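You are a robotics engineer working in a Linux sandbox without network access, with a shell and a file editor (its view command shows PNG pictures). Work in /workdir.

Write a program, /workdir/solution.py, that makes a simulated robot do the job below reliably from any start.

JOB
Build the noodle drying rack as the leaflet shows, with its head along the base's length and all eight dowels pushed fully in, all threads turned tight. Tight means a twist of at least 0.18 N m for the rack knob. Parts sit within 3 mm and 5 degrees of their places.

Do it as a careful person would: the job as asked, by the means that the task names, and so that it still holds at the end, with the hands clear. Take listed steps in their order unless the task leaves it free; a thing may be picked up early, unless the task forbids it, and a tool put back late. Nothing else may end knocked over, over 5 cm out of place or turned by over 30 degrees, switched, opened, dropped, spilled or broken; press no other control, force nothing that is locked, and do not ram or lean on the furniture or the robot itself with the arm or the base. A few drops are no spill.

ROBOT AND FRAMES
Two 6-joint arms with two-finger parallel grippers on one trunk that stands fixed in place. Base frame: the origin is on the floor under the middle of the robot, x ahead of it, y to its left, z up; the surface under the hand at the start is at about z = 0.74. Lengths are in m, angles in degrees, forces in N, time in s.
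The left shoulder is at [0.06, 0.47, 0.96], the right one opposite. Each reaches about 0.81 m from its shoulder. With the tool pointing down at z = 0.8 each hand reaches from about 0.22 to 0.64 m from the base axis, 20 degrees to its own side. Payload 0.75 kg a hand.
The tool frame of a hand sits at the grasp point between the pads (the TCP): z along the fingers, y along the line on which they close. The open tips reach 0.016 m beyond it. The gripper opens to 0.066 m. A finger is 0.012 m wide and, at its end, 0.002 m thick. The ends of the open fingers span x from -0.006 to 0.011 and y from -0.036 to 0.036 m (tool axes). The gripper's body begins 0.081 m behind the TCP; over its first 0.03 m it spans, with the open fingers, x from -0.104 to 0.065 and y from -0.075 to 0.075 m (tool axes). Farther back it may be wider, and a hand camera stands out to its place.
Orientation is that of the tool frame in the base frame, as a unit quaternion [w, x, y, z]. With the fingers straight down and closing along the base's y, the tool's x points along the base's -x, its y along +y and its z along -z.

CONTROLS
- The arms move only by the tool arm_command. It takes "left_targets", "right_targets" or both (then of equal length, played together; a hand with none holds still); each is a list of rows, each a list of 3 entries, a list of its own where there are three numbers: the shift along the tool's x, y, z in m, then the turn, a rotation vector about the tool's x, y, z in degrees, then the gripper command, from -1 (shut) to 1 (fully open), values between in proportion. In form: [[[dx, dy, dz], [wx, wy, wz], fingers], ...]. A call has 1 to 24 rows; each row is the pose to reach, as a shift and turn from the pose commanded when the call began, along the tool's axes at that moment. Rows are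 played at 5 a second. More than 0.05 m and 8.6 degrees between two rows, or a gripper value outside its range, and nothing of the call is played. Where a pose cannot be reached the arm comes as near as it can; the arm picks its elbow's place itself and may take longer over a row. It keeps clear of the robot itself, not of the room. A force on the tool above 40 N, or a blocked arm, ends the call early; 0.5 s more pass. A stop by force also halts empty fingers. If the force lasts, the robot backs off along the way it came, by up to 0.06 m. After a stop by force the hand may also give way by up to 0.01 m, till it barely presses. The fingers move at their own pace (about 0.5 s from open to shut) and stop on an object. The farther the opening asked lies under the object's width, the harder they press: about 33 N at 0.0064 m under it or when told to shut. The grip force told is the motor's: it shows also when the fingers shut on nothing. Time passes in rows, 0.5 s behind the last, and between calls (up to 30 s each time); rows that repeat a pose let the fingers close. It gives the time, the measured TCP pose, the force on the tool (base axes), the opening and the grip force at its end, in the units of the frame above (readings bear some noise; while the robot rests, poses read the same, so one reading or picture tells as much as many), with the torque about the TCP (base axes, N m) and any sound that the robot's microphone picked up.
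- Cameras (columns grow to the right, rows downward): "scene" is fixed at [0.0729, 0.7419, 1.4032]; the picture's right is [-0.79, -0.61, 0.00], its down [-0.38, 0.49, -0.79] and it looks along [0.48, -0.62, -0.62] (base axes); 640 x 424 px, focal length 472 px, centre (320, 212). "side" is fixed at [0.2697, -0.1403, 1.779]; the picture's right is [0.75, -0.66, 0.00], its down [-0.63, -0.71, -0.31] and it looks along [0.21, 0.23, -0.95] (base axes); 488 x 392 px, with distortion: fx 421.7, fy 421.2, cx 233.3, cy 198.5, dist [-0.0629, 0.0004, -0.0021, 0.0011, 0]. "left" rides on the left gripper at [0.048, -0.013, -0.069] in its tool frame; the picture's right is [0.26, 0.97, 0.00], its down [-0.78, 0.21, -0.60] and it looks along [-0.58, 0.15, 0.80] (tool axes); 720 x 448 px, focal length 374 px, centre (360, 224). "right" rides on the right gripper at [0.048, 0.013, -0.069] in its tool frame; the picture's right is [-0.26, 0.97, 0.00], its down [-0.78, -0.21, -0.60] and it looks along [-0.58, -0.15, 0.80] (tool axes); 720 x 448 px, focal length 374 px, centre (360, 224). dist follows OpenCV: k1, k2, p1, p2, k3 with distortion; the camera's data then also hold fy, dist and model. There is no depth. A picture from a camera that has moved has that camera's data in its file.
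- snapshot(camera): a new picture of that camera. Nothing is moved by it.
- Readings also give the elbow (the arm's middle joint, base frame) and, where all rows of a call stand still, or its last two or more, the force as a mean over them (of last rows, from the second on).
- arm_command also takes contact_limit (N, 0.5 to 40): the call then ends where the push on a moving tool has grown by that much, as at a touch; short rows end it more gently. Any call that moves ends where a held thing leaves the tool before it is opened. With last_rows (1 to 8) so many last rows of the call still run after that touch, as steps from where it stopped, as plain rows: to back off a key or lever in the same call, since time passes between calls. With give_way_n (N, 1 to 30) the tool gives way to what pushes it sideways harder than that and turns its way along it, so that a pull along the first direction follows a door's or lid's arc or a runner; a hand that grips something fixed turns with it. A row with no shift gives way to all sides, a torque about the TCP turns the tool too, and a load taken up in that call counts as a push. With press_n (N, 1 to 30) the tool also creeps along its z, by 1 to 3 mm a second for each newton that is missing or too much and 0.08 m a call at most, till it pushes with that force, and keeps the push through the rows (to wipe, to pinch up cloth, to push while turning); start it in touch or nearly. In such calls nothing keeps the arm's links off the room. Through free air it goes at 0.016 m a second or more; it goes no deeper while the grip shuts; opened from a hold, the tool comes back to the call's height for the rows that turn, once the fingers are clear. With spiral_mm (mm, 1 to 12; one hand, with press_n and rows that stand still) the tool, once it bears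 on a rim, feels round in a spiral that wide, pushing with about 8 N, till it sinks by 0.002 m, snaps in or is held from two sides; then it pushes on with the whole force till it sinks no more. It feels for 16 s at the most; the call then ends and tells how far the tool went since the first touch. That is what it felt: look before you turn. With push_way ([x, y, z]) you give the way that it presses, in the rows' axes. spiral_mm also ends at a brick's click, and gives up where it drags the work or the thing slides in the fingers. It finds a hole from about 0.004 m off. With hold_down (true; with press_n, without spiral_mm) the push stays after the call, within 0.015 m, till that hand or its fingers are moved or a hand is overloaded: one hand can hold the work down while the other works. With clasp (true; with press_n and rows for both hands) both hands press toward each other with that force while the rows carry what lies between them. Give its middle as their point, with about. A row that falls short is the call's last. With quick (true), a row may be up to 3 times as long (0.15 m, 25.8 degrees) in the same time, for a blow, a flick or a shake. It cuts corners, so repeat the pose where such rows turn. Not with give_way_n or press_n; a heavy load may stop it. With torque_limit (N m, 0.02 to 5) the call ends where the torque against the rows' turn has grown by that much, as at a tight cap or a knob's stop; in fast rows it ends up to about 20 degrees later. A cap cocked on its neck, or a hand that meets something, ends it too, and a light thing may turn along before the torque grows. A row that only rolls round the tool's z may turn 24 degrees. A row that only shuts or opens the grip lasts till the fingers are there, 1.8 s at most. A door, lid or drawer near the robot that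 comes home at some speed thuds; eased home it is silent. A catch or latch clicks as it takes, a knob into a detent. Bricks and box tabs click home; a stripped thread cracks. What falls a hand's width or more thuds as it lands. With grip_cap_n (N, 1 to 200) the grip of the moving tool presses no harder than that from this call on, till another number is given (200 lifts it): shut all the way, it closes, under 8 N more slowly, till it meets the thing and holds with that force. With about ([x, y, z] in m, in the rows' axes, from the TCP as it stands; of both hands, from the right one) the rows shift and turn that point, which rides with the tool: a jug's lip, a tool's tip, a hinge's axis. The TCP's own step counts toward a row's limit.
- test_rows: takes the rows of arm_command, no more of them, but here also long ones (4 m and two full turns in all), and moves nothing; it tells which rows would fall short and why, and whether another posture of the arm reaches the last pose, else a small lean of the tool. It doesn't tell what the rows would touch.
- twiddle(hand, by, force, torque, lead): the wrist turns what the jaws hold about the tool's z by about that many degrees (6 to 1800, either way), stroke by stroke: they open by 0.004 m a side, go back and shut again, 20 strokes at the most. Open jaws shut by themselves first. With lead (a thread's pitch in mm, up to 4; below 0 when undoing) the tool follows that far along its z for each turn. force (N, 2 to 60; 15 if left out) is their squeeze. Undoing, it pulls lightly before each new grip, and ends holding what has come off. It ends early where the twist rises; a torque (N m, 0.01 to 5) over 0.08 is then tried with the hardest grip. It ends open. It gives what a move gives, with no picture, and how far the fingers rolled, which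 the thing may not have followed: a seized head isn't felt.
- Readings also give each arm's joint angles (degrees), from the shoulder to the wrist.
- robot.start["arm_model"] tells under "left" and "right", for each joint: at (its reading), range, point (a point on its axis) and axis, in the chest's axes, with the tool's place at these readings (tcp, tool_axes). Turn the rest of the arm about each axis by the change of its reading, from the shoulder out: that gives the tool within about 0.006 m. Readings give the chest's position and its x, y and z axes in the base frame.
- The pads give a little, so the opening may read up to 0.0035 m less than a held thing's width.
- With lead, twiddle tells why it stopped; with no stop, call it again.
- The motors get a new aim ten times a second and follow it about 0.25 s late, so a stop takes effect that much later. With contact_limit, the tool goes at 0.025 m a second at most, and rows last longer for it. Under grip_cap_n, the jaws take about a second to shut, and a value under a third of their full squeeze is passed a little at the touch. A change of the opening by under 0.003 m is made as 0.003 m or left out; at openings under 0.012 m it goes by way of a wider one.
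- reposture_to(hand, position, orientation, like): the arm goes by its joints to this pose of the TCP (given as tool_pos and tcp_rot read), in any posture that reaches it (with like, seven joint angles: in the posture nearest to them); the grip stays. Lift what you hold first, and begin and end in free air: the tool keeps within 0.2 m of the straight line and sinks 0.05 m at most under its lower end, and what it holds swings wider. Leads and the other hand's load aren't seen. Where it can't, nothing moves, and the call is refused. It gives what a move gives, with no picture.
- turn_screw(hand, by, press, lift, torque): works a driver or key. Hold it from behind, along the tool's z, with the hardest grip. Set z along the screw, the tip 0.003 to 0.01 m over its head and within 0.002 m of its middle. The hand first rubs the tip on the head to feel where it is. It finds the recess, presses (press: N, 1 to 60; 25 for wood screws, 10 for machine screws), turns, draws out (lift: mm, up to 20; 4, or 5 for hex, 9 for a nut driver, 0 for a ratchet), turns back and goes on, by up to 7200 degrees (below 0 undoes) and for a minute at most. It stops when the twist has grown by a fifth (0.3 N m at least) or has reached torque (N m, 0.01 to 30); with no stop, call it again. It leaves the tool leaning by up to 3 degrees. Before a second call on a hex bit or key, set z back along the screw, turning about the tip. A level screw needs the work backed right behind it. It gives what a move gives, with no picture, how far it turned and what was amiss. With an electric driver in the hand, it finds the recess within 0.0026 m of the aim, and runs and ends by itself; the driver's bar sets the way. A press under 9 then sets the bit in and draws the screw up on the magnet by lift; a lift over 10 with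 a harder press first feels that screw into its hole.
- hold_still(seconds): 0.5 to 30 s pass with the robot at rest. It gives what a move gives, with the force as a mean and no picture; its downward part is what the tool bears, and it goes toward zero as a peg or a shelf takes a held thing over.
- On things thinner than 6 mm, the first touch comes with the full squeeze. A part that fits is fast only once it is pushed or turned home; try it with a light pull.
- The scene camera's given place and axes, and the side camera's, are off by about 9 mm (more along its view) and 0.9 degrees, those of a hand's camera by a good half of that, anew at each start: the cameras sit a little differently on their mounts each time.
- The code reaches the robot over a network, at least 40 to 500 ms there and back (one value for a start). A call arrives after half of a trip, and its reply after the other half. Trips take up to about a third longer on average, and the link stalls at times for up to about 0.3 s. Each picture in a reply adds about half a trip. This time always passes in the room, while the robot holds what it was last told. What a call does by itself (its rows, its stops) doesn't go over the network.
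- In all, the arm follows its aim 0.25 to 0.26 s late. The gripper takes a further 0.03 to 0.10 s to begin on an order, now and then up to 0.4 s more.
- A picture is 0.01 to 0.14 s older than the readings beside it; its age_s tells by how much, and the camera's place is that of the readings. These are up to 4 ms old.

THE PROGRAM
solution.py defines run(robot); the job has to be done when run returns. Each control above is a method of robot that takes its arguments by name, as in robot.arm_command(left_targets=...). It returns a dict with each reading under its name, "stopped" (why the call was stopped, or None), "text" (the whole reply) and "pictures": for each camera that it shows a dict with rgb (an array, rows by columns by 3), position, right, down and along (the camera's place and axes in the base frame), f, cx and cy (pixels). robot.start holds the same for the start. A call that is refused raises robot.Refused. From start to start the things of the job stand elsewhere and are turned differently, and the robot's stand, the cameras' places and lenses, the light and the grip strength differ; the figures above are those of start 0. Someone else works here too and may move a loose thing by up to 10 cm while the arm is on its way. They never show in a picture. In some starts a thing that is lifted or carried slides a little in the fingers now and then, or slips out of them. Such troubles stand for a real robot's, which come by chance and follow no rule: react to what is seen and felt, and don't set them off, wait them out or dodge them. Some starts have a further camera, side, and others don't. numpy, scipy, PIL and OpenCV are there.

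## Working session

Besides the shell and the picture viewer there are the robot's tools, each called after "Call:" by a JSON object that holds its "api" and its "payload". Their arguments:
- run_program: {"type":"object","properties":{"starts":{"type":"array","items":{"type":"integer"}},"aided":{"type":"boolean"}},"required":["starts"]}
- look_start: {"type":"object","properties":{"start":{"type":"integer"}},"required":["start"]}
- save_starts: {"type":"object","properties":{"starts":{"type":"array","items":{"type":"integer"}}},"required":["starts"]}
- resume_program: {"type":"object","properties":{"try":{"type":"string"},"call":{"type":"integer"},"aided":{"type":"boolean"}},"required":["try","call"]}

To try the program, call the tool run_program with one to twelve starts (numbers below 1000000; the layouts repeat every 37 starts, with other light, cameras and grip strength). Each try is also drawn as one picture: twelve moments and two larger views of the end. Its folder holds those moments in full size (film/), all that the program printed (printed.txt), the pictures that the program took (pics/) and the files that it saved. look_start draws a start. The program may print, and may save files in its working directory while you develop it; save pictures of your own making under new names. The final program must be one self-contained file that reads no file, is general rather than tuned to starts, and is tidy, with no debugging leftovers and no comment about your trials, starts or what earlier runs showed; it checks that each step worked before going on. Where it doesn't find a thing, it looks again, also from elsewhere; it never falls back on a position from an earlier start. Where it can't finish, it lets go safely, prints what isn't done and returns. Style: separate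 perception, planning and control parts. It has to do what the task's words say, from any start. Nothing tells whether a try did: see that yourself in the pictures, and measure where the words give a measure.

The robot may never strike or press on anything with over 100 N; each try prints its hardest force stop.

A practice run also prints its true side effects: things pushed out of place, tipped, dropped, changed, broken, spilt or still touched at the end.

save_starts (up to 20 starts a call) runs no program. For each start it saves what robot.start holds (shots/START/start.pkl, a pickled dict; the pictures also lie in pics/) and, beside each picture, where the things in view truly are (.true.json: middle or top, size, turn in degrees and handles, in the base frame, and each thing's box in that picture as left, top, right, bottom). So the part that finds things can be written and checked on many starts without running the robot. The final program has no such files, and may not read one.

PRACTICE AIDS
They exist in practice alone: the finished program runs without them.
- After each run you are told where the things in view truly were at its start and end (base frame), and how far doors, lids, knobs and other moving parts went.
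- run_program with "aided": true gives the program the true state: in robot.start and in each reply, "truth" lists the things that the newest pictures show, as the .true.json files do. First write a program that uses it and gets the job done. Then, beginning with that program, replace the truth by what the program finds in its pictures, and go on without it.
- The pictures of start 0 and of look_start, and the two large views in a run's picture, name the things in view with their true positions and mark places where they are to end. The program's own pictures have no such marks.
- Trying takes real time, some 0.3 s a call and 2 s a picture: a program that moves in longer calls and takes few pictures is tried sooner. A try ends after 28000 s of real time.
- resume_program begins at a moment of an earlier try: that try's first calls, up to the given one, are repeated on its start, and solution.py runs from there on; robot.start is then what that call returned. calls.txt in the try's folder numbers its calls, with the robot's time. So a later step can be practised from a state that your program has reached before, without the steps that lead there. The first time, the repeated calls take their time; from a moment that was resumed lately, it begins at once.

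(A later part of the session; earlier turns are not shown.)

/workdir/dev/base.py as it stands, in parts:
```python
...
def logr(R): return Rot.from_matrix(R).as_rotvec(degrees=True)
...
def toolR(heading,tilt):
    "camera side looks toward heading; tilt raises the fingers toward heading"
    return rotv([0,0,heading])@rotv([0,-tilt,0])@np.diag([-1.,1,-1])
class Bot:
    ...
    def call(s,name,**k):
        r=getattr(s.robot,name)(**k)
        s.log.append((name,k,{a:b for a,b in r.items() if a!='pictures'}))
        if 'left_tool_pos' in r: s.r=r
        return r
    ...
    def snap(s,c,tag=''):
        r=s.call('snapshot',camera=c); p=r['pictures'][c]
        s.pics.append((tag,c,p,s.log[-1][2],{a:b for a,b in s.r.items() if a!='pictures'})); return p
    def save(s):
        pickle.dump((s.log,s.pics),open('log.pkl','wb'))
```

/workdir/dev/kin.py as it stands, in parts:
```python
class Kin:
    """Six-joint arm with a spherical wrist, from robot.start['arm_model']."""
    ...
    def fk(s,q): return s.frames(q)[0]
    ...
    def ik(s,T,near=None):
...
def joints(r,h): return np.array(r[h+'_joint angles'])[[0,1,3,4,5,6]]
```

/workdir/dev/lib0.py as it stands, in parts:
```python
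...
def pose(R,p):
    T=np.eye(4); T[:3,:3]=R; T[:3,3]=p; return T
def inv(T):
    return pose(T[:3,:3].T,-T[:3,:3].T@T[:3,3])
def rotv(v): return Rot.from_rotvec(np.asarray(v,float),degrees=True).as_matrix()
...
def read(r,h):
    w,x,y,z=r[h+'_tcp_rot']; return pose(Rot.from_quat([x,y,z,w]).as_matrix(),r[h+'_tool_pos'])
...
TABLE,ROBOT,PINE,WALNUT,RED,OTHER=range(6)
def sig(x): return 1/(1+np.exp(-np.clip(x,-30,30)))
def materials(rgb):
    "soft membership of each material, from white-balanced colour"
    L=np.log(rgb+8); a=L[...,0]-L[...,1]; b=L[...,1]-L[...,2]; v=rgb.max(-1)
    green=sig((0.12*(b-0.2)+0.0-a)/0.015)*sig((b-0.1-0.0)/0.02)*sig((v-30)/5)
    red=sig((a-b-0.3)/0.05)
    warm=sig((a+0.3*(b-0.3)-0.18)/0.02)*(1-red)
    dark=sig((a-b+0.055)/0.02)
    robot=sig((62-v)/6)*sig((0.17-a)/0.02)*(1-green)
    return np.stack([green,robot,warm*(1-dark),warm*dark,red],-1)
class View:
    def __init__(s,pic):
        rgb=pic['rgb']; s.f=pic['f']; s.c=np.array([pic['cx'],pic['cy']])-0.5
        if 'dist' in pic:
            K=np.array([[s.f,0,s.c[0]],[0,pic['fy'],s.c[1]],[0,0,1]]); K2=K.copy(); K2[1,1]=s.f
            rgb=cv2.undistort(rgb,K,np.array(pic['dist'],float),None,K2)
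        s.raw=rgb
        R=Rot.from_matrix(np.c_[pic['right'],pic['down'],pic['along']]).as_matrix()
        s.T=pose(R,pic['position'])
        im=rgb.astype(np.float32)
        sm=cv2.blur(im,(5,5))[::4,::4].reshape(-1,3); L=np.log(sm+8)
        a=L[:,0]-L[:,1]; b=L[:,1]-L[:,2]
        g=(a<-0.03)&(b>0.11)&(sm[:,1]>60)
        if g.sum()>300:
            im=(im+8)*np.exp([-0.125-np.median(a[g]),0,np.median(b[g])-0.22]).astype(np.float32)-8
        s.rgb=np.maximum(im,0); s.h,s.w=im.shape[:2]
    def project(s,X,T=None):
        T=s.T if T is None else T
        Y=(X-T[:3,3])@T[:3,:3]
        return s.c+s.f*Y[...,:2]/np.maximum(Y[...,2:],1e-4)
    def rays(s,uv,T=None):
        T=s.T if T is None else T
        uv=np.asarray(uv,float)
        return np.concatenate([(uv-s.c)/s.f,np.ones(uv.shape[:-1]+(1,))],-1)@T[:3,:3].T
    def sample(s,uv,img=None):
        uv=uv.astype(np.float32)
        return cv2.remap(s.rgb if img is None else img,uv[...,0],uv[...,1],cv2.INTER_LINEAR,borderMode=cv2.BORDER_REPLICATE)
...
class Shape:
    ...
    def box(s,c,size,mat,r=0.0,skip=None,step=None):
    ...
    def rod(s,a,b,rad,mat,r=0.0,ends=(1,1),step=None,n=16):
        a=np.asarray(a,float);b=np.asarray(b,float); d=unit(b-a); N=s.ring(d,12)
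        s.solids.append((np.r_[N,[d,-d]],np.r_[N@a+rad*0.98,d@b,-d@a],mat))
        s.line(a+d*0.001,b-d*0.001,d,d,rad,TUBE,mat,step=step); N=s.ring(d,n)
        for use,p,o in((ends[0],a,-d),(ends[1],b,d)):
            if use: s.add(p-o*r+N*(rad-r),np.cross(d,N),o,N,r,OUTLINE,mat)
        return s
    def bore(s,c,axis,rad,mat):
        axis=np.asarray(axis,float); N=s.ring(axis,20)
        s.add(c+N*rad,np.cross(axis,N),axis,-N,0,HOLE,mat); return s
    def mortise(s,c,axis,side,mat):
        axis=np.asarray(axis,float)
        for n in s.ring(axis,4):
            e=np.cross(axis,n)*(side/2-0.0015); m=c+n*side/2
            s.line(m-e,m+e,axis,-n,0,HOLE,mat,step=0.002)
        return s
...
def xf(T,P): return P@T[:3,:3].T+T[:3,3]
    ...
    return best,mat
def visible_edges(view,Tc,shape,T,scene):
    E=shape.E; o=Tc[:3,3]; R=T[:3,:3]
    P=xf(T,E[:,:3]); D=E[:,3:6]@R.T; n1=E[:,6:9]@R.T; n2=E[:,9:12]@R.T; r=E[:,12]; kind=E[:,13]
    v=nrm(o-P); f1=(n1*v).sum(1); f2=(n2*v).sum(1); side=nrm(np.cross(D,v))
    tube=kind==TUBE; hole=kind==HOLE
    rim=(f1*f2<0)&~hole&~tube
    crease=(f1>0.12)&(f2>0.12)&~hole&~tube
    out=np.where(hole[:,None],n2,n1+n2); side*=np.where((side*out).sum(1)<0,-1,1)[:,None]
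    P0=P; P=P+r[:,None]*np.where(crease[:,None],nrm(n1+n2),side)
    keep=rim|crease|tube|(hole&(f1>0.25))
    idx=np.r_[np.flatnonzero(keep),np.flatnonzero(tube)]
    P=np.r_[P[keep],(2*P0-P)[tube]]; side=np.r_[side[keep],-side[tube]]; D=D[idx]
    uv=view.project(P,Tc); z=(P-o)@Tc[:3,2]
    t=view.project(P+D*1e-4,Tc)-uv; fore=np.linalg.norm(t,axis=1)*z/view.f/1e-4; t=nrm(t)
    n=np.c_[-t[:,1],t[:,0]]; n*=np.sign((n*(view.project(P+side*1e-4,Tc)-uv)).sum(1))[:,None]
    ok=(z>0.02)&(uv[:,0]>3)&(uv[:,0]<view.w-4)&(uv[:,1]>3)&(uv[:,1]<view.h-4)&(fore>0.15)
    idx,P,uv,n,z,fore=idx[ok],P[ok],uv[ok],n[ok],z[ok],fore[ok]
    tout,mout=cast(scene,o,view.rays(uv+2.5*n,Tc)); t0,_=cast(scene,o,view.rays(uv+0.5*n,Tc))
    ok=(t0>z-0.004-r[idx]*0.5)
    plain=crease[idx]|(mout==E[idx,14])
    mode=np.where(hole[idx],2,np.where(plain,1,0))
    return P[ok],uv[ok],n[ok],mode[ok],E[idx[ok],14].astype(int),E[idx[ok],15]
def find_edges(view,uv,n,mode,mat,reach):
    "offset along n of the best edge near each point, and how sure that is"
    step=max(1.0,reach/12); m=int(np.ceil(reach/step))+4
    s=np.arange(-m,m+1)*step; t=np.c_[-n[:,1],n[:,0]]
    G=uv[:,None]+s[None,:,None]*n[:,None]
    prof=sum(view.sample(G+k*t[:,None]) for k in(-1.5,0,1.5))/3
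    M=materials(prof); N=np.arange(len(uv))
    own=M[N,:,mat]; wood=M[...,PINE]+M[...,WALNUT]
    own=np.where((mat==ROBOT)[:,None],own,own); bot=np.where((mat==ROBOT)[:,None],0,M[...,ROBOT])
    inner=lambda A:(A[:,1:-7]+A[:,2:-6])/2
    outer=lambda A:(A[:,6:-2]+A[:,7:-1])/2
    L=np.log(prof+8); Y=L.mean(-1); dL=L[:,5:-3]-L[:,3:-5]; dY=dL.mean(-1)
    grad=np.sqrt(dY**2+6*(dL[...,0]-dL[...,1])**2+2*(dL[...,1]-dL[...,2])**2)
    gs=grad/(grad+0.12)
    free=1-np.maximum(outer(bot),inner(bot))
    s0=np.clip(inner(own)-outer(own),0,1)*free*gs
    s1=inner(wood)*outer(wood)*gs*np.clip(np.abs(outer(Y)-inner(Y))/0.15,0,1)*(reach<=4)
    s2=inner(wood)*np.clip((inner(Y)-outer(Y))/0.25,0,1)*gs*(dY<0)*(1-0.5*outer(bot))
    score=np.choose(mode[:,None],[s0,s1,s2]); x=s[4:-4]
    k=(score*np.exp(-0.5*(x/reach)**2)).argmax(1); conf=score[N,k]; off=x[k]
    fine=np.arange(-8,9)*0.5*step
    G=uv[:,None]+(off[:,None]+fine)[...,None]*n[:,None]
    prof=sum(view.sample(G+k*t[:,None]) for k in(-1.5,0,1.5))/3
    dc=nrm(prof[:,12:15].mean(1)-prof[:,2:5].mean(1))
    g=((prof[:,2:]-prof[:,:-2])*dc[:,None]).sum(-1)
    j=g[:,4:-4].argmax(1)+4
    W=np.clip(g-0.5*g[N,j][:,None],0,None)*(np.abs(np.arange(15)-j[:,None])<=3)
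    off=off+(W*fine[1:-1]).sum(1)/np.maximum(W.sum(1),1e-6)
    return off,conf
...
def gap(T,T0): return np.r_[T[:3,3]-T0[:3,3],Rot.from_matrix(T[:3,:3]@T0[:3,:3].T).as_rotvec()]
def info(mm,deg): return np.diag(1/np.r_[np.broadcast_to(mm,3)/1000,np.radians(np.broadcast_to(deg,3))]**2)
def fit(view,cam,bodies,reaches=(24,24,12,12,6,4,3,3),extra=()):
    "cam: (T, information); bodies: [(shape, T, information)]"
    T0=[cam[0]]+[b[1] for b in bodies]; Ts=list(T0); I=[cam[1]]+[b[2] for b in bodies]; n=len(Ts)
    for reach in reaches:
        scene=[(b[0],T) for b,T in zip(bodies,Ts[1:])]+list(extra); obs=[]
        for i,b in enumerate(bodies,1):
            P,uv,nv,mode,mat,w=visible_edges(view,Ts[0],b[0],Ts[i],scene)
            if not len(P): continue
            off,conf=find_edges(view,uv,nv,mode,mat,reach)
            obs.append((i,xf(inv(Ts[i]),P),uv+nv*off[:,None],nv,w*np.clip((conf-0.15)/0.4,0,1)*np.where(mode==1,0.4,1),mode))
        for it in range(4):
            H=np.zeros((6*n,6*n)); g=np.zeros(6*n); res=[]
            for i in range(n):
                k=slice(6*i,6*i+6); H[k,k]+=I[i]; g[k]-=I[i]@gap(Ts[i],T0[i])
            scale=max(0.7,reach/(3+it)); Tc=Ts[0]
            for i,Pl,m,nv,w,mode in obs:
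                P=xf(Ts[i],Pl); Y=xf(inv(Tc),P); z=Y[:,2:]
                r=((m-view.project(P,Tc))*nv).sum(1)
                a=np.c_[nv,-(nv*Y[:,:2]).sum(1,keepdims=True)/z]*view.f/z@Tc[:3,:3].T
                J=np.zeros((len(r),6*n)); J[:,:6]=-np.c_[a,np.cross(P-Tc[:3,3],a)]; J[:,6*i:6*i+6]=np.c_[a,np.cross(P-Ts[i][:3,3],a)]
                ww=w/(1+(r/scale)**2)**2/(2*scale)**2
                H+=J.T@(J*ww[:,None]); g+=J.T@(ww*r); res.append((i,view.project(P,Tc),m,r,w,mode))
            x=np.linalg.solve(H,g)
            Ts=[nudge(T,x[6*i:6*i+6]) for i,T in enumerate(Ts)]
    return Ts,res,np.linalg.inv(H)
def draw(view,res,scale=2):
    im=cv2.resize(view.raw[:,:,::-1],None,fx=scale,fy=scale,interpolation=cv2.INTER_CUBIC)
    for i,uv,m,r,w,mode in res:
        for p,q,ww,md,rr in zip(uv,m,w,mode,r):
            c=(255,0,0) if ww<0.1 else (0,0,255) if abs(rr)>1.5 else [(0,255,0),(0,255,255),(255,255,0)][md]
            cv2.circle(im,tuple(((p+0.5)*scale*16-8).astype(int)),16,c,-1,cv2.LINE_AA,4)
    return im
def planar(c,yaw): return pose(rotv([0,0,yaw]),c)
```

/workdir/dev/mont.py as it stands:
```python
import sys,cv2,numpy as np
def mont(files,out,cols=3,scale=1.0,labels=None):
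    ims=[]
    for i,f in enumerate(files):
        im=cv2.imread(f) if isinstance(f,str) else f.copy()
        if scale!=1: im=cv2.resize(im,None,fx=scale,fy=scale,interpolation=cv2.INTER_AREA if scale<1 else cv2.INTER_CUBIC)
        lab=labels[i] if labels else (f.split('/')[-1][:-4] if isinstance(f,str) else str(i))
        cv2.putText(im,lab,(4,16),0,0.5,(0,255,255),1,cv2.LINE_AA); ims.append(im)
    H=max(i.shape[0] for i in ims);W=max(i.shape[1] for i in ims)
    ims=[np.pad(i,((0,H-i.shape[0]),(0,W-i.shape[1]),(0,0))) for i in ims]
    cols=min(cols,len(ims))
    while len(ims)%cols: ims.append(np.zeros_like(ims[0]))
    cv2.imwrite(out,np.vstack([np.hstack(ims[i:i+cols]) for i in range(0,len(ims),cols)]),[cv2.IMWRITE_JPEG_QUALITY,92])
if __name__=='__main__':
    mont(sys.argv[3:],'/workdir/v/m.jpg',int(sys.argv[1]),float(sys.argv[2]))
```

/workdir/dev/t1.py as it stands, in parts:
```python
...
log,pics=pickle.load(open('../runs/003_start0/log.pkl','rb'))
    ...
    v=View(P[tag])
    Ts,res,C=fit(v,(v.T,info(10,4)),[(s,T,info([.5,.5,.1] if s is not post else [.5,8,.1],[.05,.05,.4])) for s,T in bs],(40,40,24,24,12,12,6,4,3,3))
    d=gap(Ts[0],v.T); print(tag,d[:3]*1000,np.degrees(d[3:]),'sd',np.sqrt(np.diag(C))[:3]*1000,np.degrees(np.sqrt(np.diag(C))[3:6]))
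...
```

```bash
cd /workdir/dev; python3 - <<'E'
s=open('vis0.py').read()
a=s.index('def materials'); b=s.index('class View')
s=s[:a]+'''def materials(rgb):
    "soft membership of each material, from white-balanced colour"
    L=np.log(rgb+8); a=L[...,0]-L[...,1]; b=L[...,1]-L[...,2]; v=rgb.max(-1)
    green=sig((0.15*(b-0.22)-0.02-a)/0.015)*sig((b-0.1)/0.02)*sig((v-36)/4)
    red=sig((a-b-0.25)/0.04)
    wood=sig((a-0.165)/0.015)*(1-red)*sig((b-0.2)/0.02)
    robot=sig((55-v)/5)*sig((0.15-a)/0.02)*(1-green)
    return np.stack([green,robot,wood,wood,red],-1)
'''+s[b:]
s=s.replace("""    mode=np.where(hole[idx],2,np.where(plain,1,0))
""","""    mat=E[idx,14]
    mode=np.select([hole[idx],plain,(mat==PINE)&(mout==WALNUT),(mat==WALNUT)&(mout==PINE)],[2,1,2,3],0)
""")
s=s.replace("wood=M[...,PINE]+M[...,WALNUT]","wood=M[...,PINE]")
s=s.replace("""    score=np.choose(mode[:,None],[s0,s1,s2])""","""    s3=inner(wood)*np.clip((outer(Y)-inner(Y))/0.25,0,1)*gs*(dY>0)
    score=np.choose(mode[:,None],[s0,s1,s2,s3])""")
s=s.replace("[(0,255,0),(0,255,255),(255,255,0)]","[(0,255,0),(0,255,255),(255,255,0),(255,0,255)]")
s+='''
def coarse_maps(view):
    if not hasattr(view,'maps'):
        sm=cv2.GaussianBlur(cv2.resize(view.rgb,None,fx=.5,fy=.5,interpolation=cv2.INTER_AREA),(0,0),0.6)
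        M=materials(sm); Y=np.log(sm+8).mean(-1)
        view.maps=cv2.GaussianBlur(np.dstack([M[...,TABLE],M[...,PINE],M[...,RED],Y]).astype(np.float32),(0,0),0.8)
    return view.maps
def edge_score(view,uv,n,mode,mat,d=3.5):
    "uv: K x N x 2"
    maps=coarse_maps(view)
    A=view.sample((uv-d*n)/2-.25,maps); B=view.sample((uv+d*n)/2-.25,maps)
    red=mat==RED
    a=np.where(red,A[...,2],A[...,1]); b=np.where(red,B[...,2],B[...,1]); dY=np.clip((A[...,3]-B[...,3])/0.4,-1,1)
    s=np.where(mode==0,a*(0.25*(1-b)+0.75*B[...,0]),a*b*np.where(mode==2,dY,np.where(mode==3,-dY,0)))-0.5*A[...,0]
    inside=(uv[...,0]>0)&(uv[...,0]<view.w)&(uv[...,1]>0)&(uv[...,1]<view.h)
    return (s*inside).sum(-1)
def aim(view,Tc,scene,span=9,roll=6,margin=0):
    "turn of the camera that lays the outlines best over the picture"
    for span,step,roll,rstep,d in((span,0.75,roll,3,5),(1,0.25,2,1,2.5)):
        parts=[visible_edges(view,Tc,sh,T,scene,100) for sh,T in scene]
        P,uv,n,mode,mat,w=[np.concatenate(x) for x in zip(*parts)]
        k=np.flatnonzero(mode!=1); k=k[::max(1,len(k)//150)]
        Y=xf(inv(Tc),P[k]).astype(np.float32); g=np.arange(-span,span+.01,step)
        W=np.stack(np.meshgrid(g,g,np.arange(-roll,roll+.01,rstep)),-1).reshape(-1,3)
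        Rs=rotv(W).astype(np.float32); Z=Y@Rs
        sc=edge_score(view,view.c+view.f*Z[...,:2]/np.maximum(Z[...,2:],1e-3),n[k],mode[k],mat[k],d)/len(k)
        Tc=Tc@pose(rotv(W[np.argmax(sc-1e-4*(W**2).sum(1))]),[0,0,0])
    return Tc
'''
s=s.replace("def visible_edges(view,Tc,shape,T,scene):","def visible_edges(view,Tc,shape,T,scene,m=-3):").replace("(uv[:,0]>3)&(uv[:,0]<view.w-4)&(uv[:,1]>3)&(uv[:,1]<view.h-4)","(uv[:,0]>-m)&(uv[:,0]<view.w-1+m)&(uv[:,1]>-m)&(uv[:,1]<view.h-1+m)")
s=s.replace("extra=()):","extra=(),start=None):").replace("Ts=list(T0);","Ts=list(start or T0);")
open('vis0.py','w').write(s)
s=open('t1.py').read()
s=s.replace("    Ts,res,C=fit(","    t0=time.time(); Tc=aim(v,v.T,bs); print(time.time()-t0)\n    Ts,res,C=fit(").replace("(40,40,24,24,12,12,6,4,3,3))","(16,12,8,6,4,3,3),start=[Tc]+[T for s,T in bs]); print(time.time()-t0)")
open('t1.py','w').write(s)
E
cat base.py kin.py vis0.py > lib0.py; python3 t1.py; python3 -c "
from mont import mont
import cv2,numpy as np
a=cv2.imread('../v/m.jpg');b=cv2.imread('../v/a.jpg'); b=np.pad(b,((0,0),(0,a.shape[1]-b.shape[1]),(0,0)))
cv2.imwrite('../v/m.jpg',np.vstack([a,b]))"
```

```text
0.055822134017944336
0.07795166969299316
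head [ 4.12  1.01 -9.25] [ 0.79 -1.33  5.18] sd [6.7  3.2  3.75] [0.55 1.96 0.51]
0.035897016525268555
0.058510541915893555
head2 [-2.86  6.9  -2.84] [ 0.49 -1.27  6.75] sd [1.09 2.08 1.64] [0.32 0.6  0.52]
0.041906118392944336
0.06494355201721191
base [-3.   15.03  3.49] [ 3.46 -5.75  4.  ] sd [1.03 1.56 0.75] [0.3  0.18 0.41]
0.042407989501953125
0.06507253646850586
knob [-0.85 -4.04 -0.72] [ 2.55 -1.62  6.3 ] sd [1.92 3.27 1.39] [0.38 0.38 0.53]
0.02790522575378418
0.047512054443359375
post [ 1.1  -2.6  -6.68] [ 3.12 -2.07 -2.71] sd [3.17 6.92 1.17] [0.99 0.75 0.58]
0.05153465270996094
0.08465862274169922
post2 [-0.88  0.4  -4.25] [ 0.78 -2.7  -3.06] sd [1.31 2.19 1.57] [0.43 0.38 0.22]
```

View /workdir/v/m.jpg

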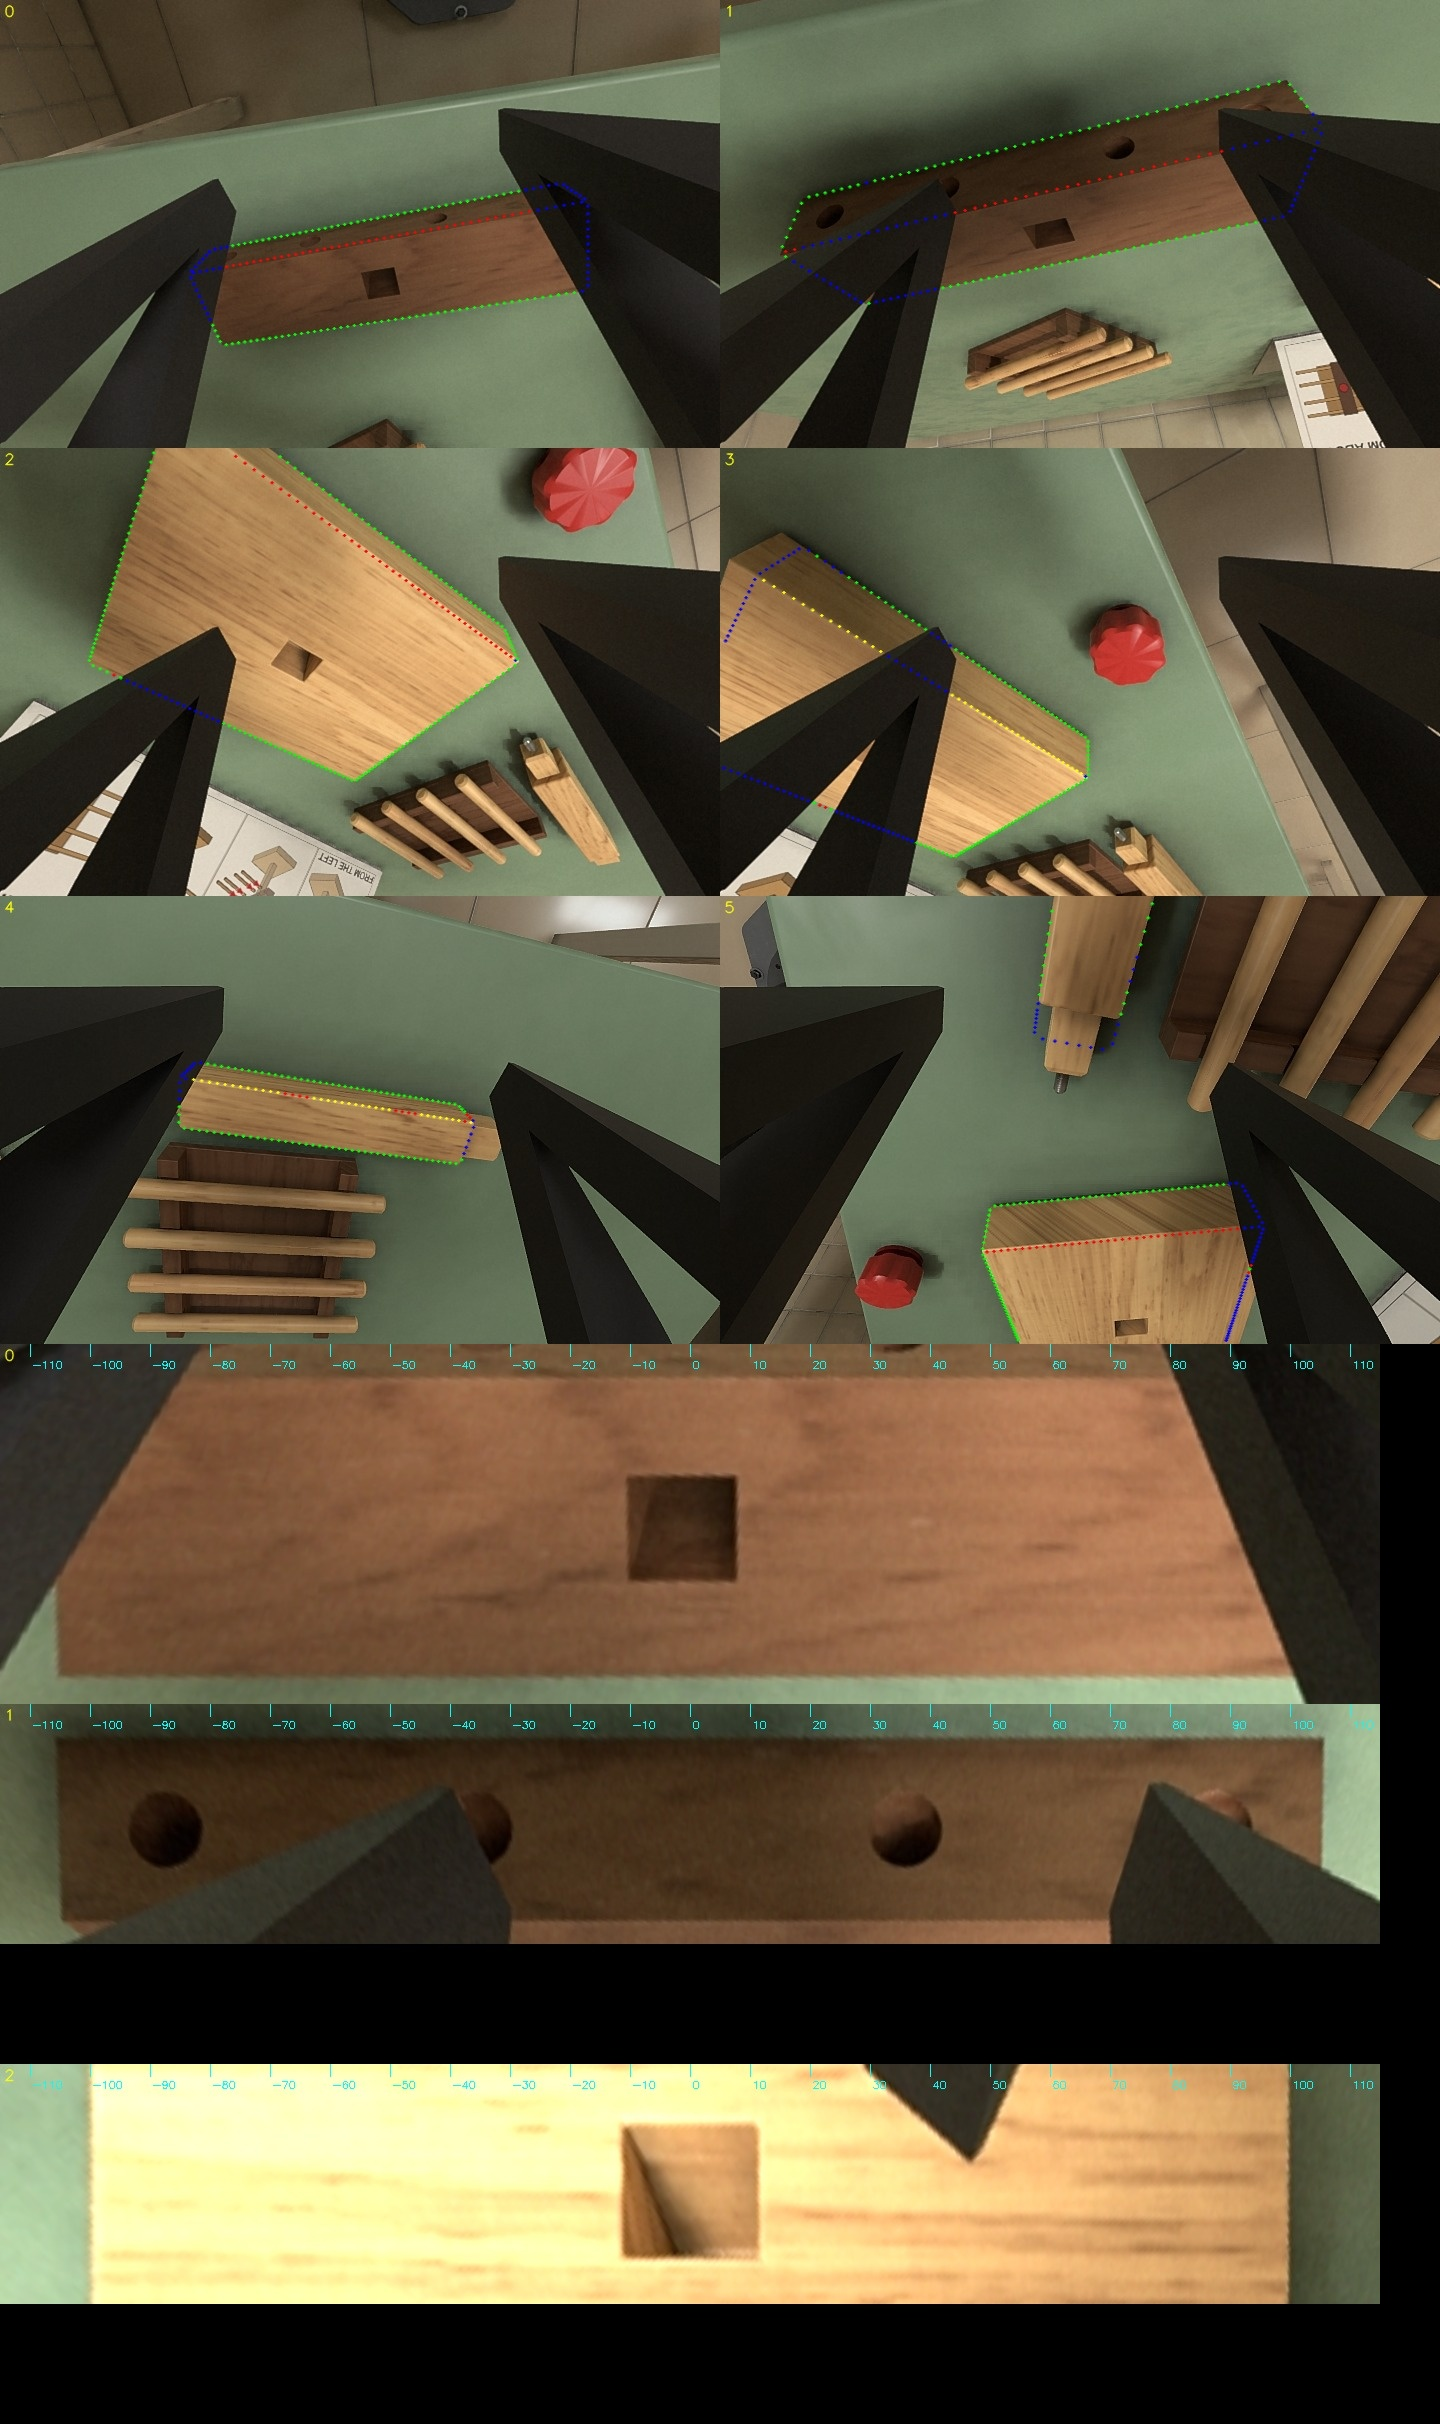

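```bash
cd /workdir; cat > dev/bot.py <<'E'
CAM={'left':pose(Rot.from_matrix(np.c_[[0.26,0.97,0],[-0.78,0.21,-0.6],[-0.58,0.15,0.8]]).as_matrix(),[0.048,-0.013,-0.069]),
     'right':pose(Rot.from_matrix(np.c_[[-0.26,0.97,0],[-0.78,-0.21,-0.6],[-0.58,-0.15,0.8]]).as_matrix(),[0.048,0.013,-0.069])}
class Bot2(Bot):
    def __init__(s,robot):
        super().__init__(robot); s.K={h:Kin(robot.start,h) for h in CAM}; s.C={h:s.T(h) for h in CAM}
        s.grip={h:s.r[h+'_finger_gap']/0.033-1 if s.r[h+'_grip_force']<3 else -1 for h in CAM}
    def q(s,h): return joints(s.r,h)
    def play(s,h,Ts,g=None,**k):
        if g is not None: s.grip[h]=g
        for i in range(0,len(Ts),24):
            rows=[]
            for T in Ts[i:i+24]:
                D=inv(s.C[h])@T; rows.append([list(D[:3,3]),list(logr(D[:3,:3])),float(np.clip(s.grip[h],-1,1))])
            r=s.call('arm_command',**{h+'_targets':rows},**k); s.C[h]=T
            s.log[-1][2]['cmd']=(h,T)
            if r['stopped']: s.C[h]=s.T(h); break
        return r
    def line(s,A,B,speed=0.04):
        D=inv(A)@B; d=D[:3,3]; w=logr(D[:3,:3])
        n=int(max(1,np.ceil(np.linalg.norm(d)/speed),np.ceil(np.linalg.norm(w)/8)))
        return [A@pose(rotv(w*i/n),d*i/n) for i in range(1,n+1)]
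    def go(s,h,T,speed=0.04,hold=0,**k):
        return s.play(h,s.line(s.C[h],T,speed)+[T]*hold,**k)
    def goj(s,h,q,**k):
        q0=s.K[h].ik(s.C[h],s.q(h)); n=2
        while True:
            Ts=[s.K[h].fk(q0+(q-q0)*i/n) for i in range(n+1)]
            if all(len(s.line(a,b))==1 for a,b in zip(Ts,Ts[1:])): break
            n+=1
        return s.play(h,Ts[1:],**k)
E
cat > dev/e2.py <<'E'
def run(robot):
    b=Bot2(robot); rng=np.random.default_rng(1)
    tr={t['name']:np.array(t['centre']) for t in robot.start['truth']}
    b.go('right',pose(toolR(0,0),[0.3,-0.4,1.0]))
    for h,sg in(('left',1),('right',-1)):
        K=b.K[h]; n=0
        while n<22:
            tgt=tr['rack base']+rng.normal(0,0.02,3)*[1,1,0]
            R=toolR(rng.uniform(-150,150),rng.uniform(-45,25))@rotv([rng.uniform(-35,35),0,0])
            Tc=pose(R,[0,0,0])@CAM[h]; d=rng.uniform(0.2,0.36)
            T=pose(R,tgt-Tc[:3,2]*d-Tc[:3,3]); q=K.ik(T)
            if q is None or q[2]<25 or q[4]<15 or (q<K.lim[:,0]+8).any() or (q>K.lim[:,1]-8).any() or T[2,3]<0.88 or T[0,3]>0.56 or T[0,3]<0.25 or abs(q[3])>80: continue
            q0=b.q(h); P=np.array([K.fk(q0+(q-q0)*u)[:3,3] for u in np.linspace(0,1,10)])
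            if P[:,2].min()<0.86 or P[:,0].max()>0.58: continue
            r=b.goj(h,q); b.snap(h,'cal'); n+=1
            if r['stopped']: print(r['stopped'])
        T=pose(toolR(-sg*50,10),[0.38,0.086+sg*0.13,0.9]) if h=='left' else pose(toolR(50,10),[0.36,-0.06,0.9])
        b.goj(h,K.ik(T)); b.snap(h,'step')
        for ax in range(3):
            for u in (2,4,6,8,6,4,2,0,-2,-4,-6,-8,0):
                X=T.copy(); X[ax,3]+=u/1000; b.go(h,X)
                if u in(8,4,0,-8): b.snap(h,'step')
        b.call('hold_still',seconds=3); b.snap(h,'step'); b.call('hold_still',seconds=10); b.snap(h,'step')
        b.go(h,pose(toolR(-sg*0,-30),[0.45,sg*0.55,0.9]))
        for g in(1,0.5,0,-0.5,-1,1):
            r=b.go(h,b.C[h],g=g); b.snap(h,'finger'); print(g,r[h+'_finger_gap'])
        b.go(h,pose(toolR(0,0),[0.3,sg*0.45,1.0]))
    b.save()
E
cat dev/base.py dev/kin.py dev/bot.py dev/e2.py > solution.py
```

```text
(no output)
```

Call:
{"api": "run_program", "payload": {"starts": [0], "aided": true}}

```text
start 0: the program ran to its end; ended at 274 s after 247 calls; force stops 0; side effects: none; picture: runs/004_start0/film.png
truly, at the start (base frame, m): rack base middle [0.478, 0.086, 0.757], turned -163.0 degrees; rack post middle [0.399, 0.37, 0.755], turned 90.0 degrees; rack head middle [0.366, -0.191, 0.755], turned 4.0 degrees; dowel middle [0.456, 0.342, 0.764], turned -88.0 degrees; dowel middle [0.494, 0.343, 0.764], turned -88.0 degrees; dowel middle [0.532, 0.345, 0.764], turned -88.0 degrees; dowel middle [0.57, 0.346, 0.764], turned -88.0 degrees; dowel middle [0.56, -0.248, 0.764], turned -60.0 degrees; dowel middle [0.594, -0.228, 0.764], turned -60.0 degrees; dowel middle [0.627, -0.209, 0.764], turned -60.0 degrees; dowel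 middle [0.66, -0.19, 0.764], turned -60.0 degrees; rack knob middle [0.314, 0.091, 0.753], turned 6.0 degrees; dowel rest middle [0.512, 0.344, 0.751], turned -88.0 degrees; dowel rest middle [0.61, -0.219, 0.751], turned -60.0 degrees
truly, at the end (base frame, m): rack base middle [0.478, 0.086, 0.757], turned -163.0 degrees; rack post middle [0.399, 0.37, 0.755], turned 90.0 degrees; rack head middle [0.366, -0.191, 0.755], turned 4.0 degrees; dowel middle [0.456, 0.342, 0.764], turned -88.0 degrees; dowel middle [0.494, 0.343, 0.764], turned -88.0 degrees; dowel middle [0.532, 0.345, 0.764], turned -88.0 degrees; dowel middle [0.57, 0.346, 0.764], turned -88.0 degrees; dowel middle [0.56, -0.248, 0.764], turned -60.0 degrees; dowel middle [0.594, -0.228, 0.764], turned -60.0 degrees; dowel middle [0.627, -0.209, 0.764], turned -60.0 degrees; dowel middle [0.66, -0.19, 0.764], turned -60.0 degrees; rack knob middle [0.314, 0.091, 0.753], turned 6.0 degrees; dowel rest middle [0.512, 0.344, 0.751], turned -88.0 degrees
1 0.066
0.5 0.0499
0 0.0329
-0.5 0.017
-1 0.0
1 0.066
1 0.066
0.5 0.0499
0 0.0329
-0.5 0.017
-1 0.0
1 0.066
```

```bash
cd /workdir/dev; cat > models0.py <<'E'
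BASE=Shape().box([0,0,0],[.16,.2,.034],PINE).mortise([0,0,.017],[0,0,1],.0226,PINE)
HEAD=Shape().box([0,0,0],[.052,.212,.03],WALNUT).mortise([0,0,.015],[0,0,1],.0184,WALNUT)
for y in(-.088,-.036,.036,.088):
    for x in(-1,1): HEAD.bore([x*.026,y,0],[x,0,0],.0061,WALNUT)
DOWEL=Shape().rod([-.08,0,0],[.08,0,0],.006,PINE,0.001)
E
cat base.py kin.py bot.py vis0.py models0.py > lib0.py; cat > t3.py <<'E'
from lib0 import *
from mont import mont
np.set_printoptions(precision=2,suppress=True,linewidth=170)
log,pics=pickle.load(open('../runs/004_start0/log.pkl','rb'))
Tb=planar([.478,.086,.757],-163); Th=planar([.366,-.191,.755],4)
out=[];ims=[]
for i,(tag,h,p,_,r) in enumerate(pics):
    if tag=='finger': continue
    v=View(p); bs=[(BASE,Tb)]
    Tc=aim(v,v.T,bs)
    Ts,res,C=fit(v,(v.T,info(20,6)),[(s,T,info(.01,.001)) for s,T in bs],(16,12,8,6,4,3,3),start=[Tc]+[T for s,T in bs])
    Tt=Ts[0]@inv(v.T)@read(r,h); d=gap(Tt,read(r,h))
    rr=np.concatenate([x[3] for x in res]); w=np.concatenate([x[4] for x in res]); md=np.concatenate([x[5] for x in res])
    if tag=='cal': print(i,h,joints(r,h),d[:3]*1000,np.degrees(d[3:]),'sd',np.sqrt(np.diag(C))[:3].max().round(4),'n',(w>.2).sum(),'med',[np.median(np.abs(rr[(w>.2)&(md==m)])).round(2) for m in(0,1,2) if ((w>.2)&(md==m)).any()].__repr__().replace('np.float64',''))
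    out.append((tag,h,v.T,Ts[0],C[:6,:6],r)); ims.append(draw(v,res,1))
pickle.dump(out,open('cal0.pkl','wb'))
mont(ims[0:16:4],'../v/m.jpg',2)
E
python3 t3.py
```

```text
0 left [ 64.1  43.8  45.7 -11.   85.1 100.7] [ 2.29 -0.13 -2.93] [ 1.59 -3.88 -1.57] sd 0.0017 n 246 med [(0.14), (2.7), (0.8)]
1 left [ 53.3  -1.6 127.2 -23.6  41.7  -5.2] [  3.46 -12.17   1.94] [ 1.15 -2.28 -3.52] sd 0.0014 n 317 med [(0.15), (1.16), (0.37)]
2 left [ 61.8  45.9  61.  -35.8  90.8 -17.2] [  4.73 -12.42  -0.73] [ 1.03 -2.85 -2.76] sd 0.0009 n 200 med [(0.23), (0.46), (0.31)]
3 left [37.4 42.7 54.8 11.  99.8  1.9] [  4.43  -5.55 -10.68] [ 2.5  -2.86 -1.81] sd 0.001 n 177 med [(0.06), (0.23)]
4 left [ 20.5  36.6  65.8  24.2 101.5 -33.8] [ -0.69  -6.5  -11.75] [ 2.79 -2.19 -1.75] sd 0.0013 n 257 med [(0.11), (1.87), (0.65)]
5 left [ 67.8  39.8  61.4 -14.2  89.8  72.2] [ 5.72 -4.69 -2.74] [ 1.47 -3.85 -2.15] sd 0.0015 n 253 med [(0.14), (3.18), (0.87)]
6 left [ 28.    8.8 108.9   7.7  49.1 -55.5] [ 1.5  -9.3  -5.39] [ 2.02 -2.24 -2.85] sd 0.0013 n 248 med [(0.17), (3.01), (0.72)]
7 left [  54.9   49.6   37.8  -33.6   80.8 -147.6] [-4.5  -3.22 -1.82] [ 1.59 -2.57 -1.39] sd 0.0019 n 188 med [(0.07), (0.15)]
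8 left [26.6 44.6 60.2 44.1 74.2 91.2] [-18.76   6.82  -6.09] [-1.29 -6.56 -3.43] sd 0.0028 n 90 med [(0.08), (0.35)]
9 left [41.7 20.1 88.8 27.6 65.1 53.7] [  4.09  -1.68 -10.5 ] [ 2.56 -2.28 -2.16] sd 0.0012 n 249 med [(0.21), (0.31), (0.3)]
10 left [ 50.9  19.8  97.1 -43.9  50.9 -66.2] [ -1.49 -15.12  -3.17] [ 1.42 -2.39 -3.3 ] sd 0.0013 n 206 med [(0.07), (0.17)]
11 left [ 54.3  20.7  98.6 -52.5  49.5 -64.5] [ -2.65 -15.92  -3.02] [ 1.27 -2.35 -3.45] sd 0.0013 n 181 med [(0.06), (0.17)]
12 left [ 47.8  18.2  85.2 -22.2  77.2 -60.4] [  2.6  -10.45  -3.84] [ 1.64 -2.78 -2.48] sd 0.0019 n 255 med [(0.12), (0.23), (0.23)]
13 left [ 54.7  18.1  94.5 -40.3  64.5 -62.4] [  0.61 -13.14  -2.62] [ 1.22 -2.58 -3.  ] sd 0.0016 n 210 med [(0.05), (0.18)]
14 left [ 69.6  44.8  57.9 -23.2  82.4  96.6] [ 4.08 -3.06  0.43] [ 1.27 -3.99 -2.39] sd 0.0011 n 247 med [(0.13), (4.16), (0.97)]
15 left [ 46.3  -0.8 113.8 -39.7  47.7 -72.6] [ -0.54 -12.25  -3.47] [ 1.4  -2.36 -3.05] sd 0.002 n 267 med [(0.14), (1.01), (0.3)]
16 left [33.  36.  71.4 34.6 81.1 42.3] [  0.81  -1.52 -15.26] [ 2.85 -2.41 -2.26] sd 0.0012 n 166 med [(0.08), (0.23)]
17 left [ 42.1  27.1  77.7 -14.5  76.5 -52.5] [  2.2  -10.83  -4.74] [ 1.91 -2.69 -2.37] sd 0.0013 n 230 med [(0.07), (0.16), (0.18)]
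18 left [57.8 28.8 73.8 -6.7 83.4 40.3] [ 7.11 -6.87 -4.67] [ 1.91 -3.72 -2.2 ] sd 0.0013 n 256 med [(0.13), (2.55), (0.62)]
19 left [ 36.3  53.5  32.5 -10.8 104.9 -84.2] [-3.01 -9.24 -5.62] [ 2.12 -2.5  -1.2 ] sd 0.0008 n 201 med [(0.06), (0.19)]
20 left [ 51.5  34.2  75.3 -17.9  80.   -2.9] [ 7.88 -9.88 -3.28] [ 1.66 -2.85 -2.79] sd 0.0007 n 168 med [(0.12), (0.24)]
21 left [32.3 29.2 74.9 21.7 86.7  7.5] [  4.4   -4.63 -11.97] [ 2.77 -2.66 -2.16] sd 0.0013 n 201 med [(0.06), (0.19)]
49 right [60.2 37.7 57.5 -5.9 79.8  8.8] [-5.18 14.47 -4.77] [ 0.73 -4.58  4.63] sd 0.0016 n 251 med [(0.16), (2.9), (0.85)]
50 right [ 31.5  35.4  73.5  29.8  74.8 -42. ] [-5.11  9.92 -9.04] [-0.68 -4.98  3.53] sd 0.0012 n 262 med [(0.16), (0.24), (0.25)]
51 right [ 39.8  35.3  71.9  23.6  66.7 -34.4] [-4.57 11.48 -5.54] [-0.44 -4.89  3.74] sd 0.0013 n 245 med [(0.2), (0.92), (0.2)]
52 right [43.9 44.8 49.  20.2 81.3  2.9] [-0.91  9.1  -6.83] [ 0.48 -4.57  3.48] sd 0.001 n 247 med [(0.09), (0.42), (0.55)]
53 right [ 53.8  37.9  59.9  -3.5  81.6 -21.5] [-0.45  8.54 -2.14] [ 1.   -2.8   5.05] sd 0.0015 n 248 med [(0.12), (0.83), (0.65)]
54 right [  41.    37.5   67.8    0.    45.9 -106.5] [-8.34 15.37 -1.16] [-1.8  -4.54  4.75] sd 0.0011 n 217 med [(0.05), (0.08), (0.08)]
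55 right [46.5 39.2 58.4 32.7 57.4 82.6] [-4.78  8.56 -8.94] [-0.66 -6.24  2.4 ] sd 0.0014 n 228 med [(0.08), (0.18)]
56 right [ 43.   31.   83.6  -4.   33.7 -95.2] [-9.15 17.85 -0.27] [-1.57 -4.36  5.3 ] sd 0.0011 n 217 med [(0.06), (0.09), (0.08)]
57 right [46.5 46.7 44.6 32.6 64.4 74.8] [-3.93  8.69 -8.94] [-0.21 -6.06  2.11] sd 0.0015 n 188 med [(0.09), (0.11)]
58 right [ 50.3  38.2  57.   -3.9  82.4 -46.6] [ 3.92  1.8  -2.41] [ 1.37 -2.15  5.93] sd 0.002 n 176 med [(0.2), (1.65), (0.15)]
59 right [66.7 51.4 32.2 -7.6 77.3 86. ] [-5.87  9.57 -1.68] [ 0.73 -5.45  3.99] sd 0.0017 n 232 med [(0.09), (2.54), (0.62)]
60 right [ 77.5  48.1  50.5 -32.6  92.8   3.8] [-8.27 15.68 -3.4 ] [ 0.57 -2.69  5.63] sd 0.0015 n 277 med [(0.14), (3.37), (0.77)]
61 right [ 50.7  53.9  31.5  22.5  67.1 105. ] [-5.45  9.03 -7.69] [-0.55 -5.97  2.44] sd 0.0012 n 212 med [(0.07), (0.19)]
62 right [ 52.2  35.   63.2  -8.   74.7 -44. ] [-4.02 15.85 -2.04] [-0.26 -3.62  4.87] sd 0.0012 n 251 med [(0.19), (0.23), (0.23)]
63 right [ 49.5  36.3  54.1 -13.   77.2 -77.9] [-5.55 14.58 -2.61] [-0.95 -3.58  4.68] sd 0.0016 n 230 med [(0.05), (0.04), (0.11)]
64 right [ 71.2  48.1  50.8 -44.7  80.9 -43.6] [-9.63 18.61 -0.89] [-1.08 -2.43  5.48] sd 0.0013 n 275 med [(0.14), (1.91), (0.67)]
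65 right [59.6 45.5 55.9  3.6 51.3 91. ] [-6.11 10.61 -2.7 ] [ 0.25 -5.89  4.26] sd 0.0008 n 221 med [(0.14), (2.3), (0.84)]
66 right [ 66.   40.2  60.7 -34.2  86.5 -15.2] [-6.11 17.45 -2.19] [-0.41 -2.55  5.42] sd 0.0013 n 276 med [(0.16), (2.46), (0.85)]
67 right [52.6 50.7 34.1 20.7 88.7 54.6] [ -5.11   9.77 -10.55] [ 1.12 -5.61  2.83] sd 0.0015 n 228 med [(0.13), (1.77), (0.83)]
68 right [ 60.3  39.7  54.8 -10.8  46.1 147.9] [-8.39 11.78  0.2 ] [-1.   -5.54  3.85] sd 0.0017 n 214 med [(0.04), (0.05)]
69 right [ 43.8  39.8  58.    4.8  83.4 -30.1] [-2.86 12.19 -6.08] [ 0.04 -4.04  4.26] sd 0.0011 n 233 med [(0.16), (0.15), (0.2)]
70 right [48.9 31.4 64.5 10.6 82.9 -1.6] [ 0.64  6.13 -2.62] [ 0.96 -3.63  4.35] sd 0.0017 n 277 med [(0.11), (0.81), (0.7)]
```

```bash
cd /workdir/dev; cat > t4.py <<'E'
from lib0 import *
from mont import mont
np.set_printoptions(precision=2,suppress=True,linewidth=170)
log,pics=pickle.load(open('../runs/004_start0/log.pkl','rb'))
Tb=planar([.478,.086,.757],-163)
V=[View(pics[i][2]) for i in (0,5,6,14,18,49,60,65,66,1,2,9,10,62)]
S=[aim(v,v.T,[(BASE,Tb)]) for v in V]
def ev(w,l,h,r,m,show=False):
    sh=Shape().box([0,0,.017-h/2],[w,l,h],PINE,r).mortise([0,0,.017],[0,0,1],m,PINE)
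    c=np.zeros(3);n=np.zeros(3);b=[]
    for v,Tc in zip(V,S):
        Ts,res,C=fit(v,(v.T,info(20,6)),[(sh,Tb,info(.01,.001))],(12,6,4,3),start=[Tc,Tb])
        _,_,_,rr,ww,md=res[0]
        for k in range(3):
            s=(ww>.2)&(md==k); c[k]+=np.minimum(np.abs(rr[s]),1).sum(); n[k]+=s.sum()
        b+=list(rr[(ww>.2)&(md==2)])
    print(w,l,h,r,m,c/n,np.median(b).round(2))
for h in(.034,.032,.031,.030,.029,.028): ev(.16,.2,h,0,.0226)
for w in(.159,.161): ev(w,.2,.03,0,.0226)
for m in(.022,.0223,.023): ev(.16,.2,.03,0,m)
ev(.16,.2,.03,0.001,.0226)
E
python3 t4.py
```

```text
0.16 0.2 0.034 0 0.0226 [0.2  0.89 0.51] -0.17
0.16 0.2 0.032 0 0.0226 [0.15 0.66 0.29] -0.16
0.16 0.2 0.031 0 0.0226 [0.15 0.19 0.21] -0.08
0.16 0.2 0.03 0 0.0226 [0.18 0.34 0.21] -0.08
0.16 0.2 0.029 0 0.0226 [0.21 0.81 0.31] -0.12
0.16 0.2 0.028 0 0.0226 [0.23 0.94 0.43] -0.15
0.159 0.2 0.03 0 0.0226 [0.24 0.39 0.25] -0.04
0.161 0.2 0.03 0 0.0226 [0.19 0.3  0.26] -0.14
0.16 0.2 0.03 0 0.022 [0.18 0.33 0.42] -0.35
0.16 0.2 0.03 0 0.0223 [0.18 0.33 0.31] -0.22
0.16 0.2 0.03 0 0.023 [0.18 0.35 0.23] 0.14
0.16 0.2 0.03 0.001 0.0226 [0.19 0.62 0.23] 0.0
```

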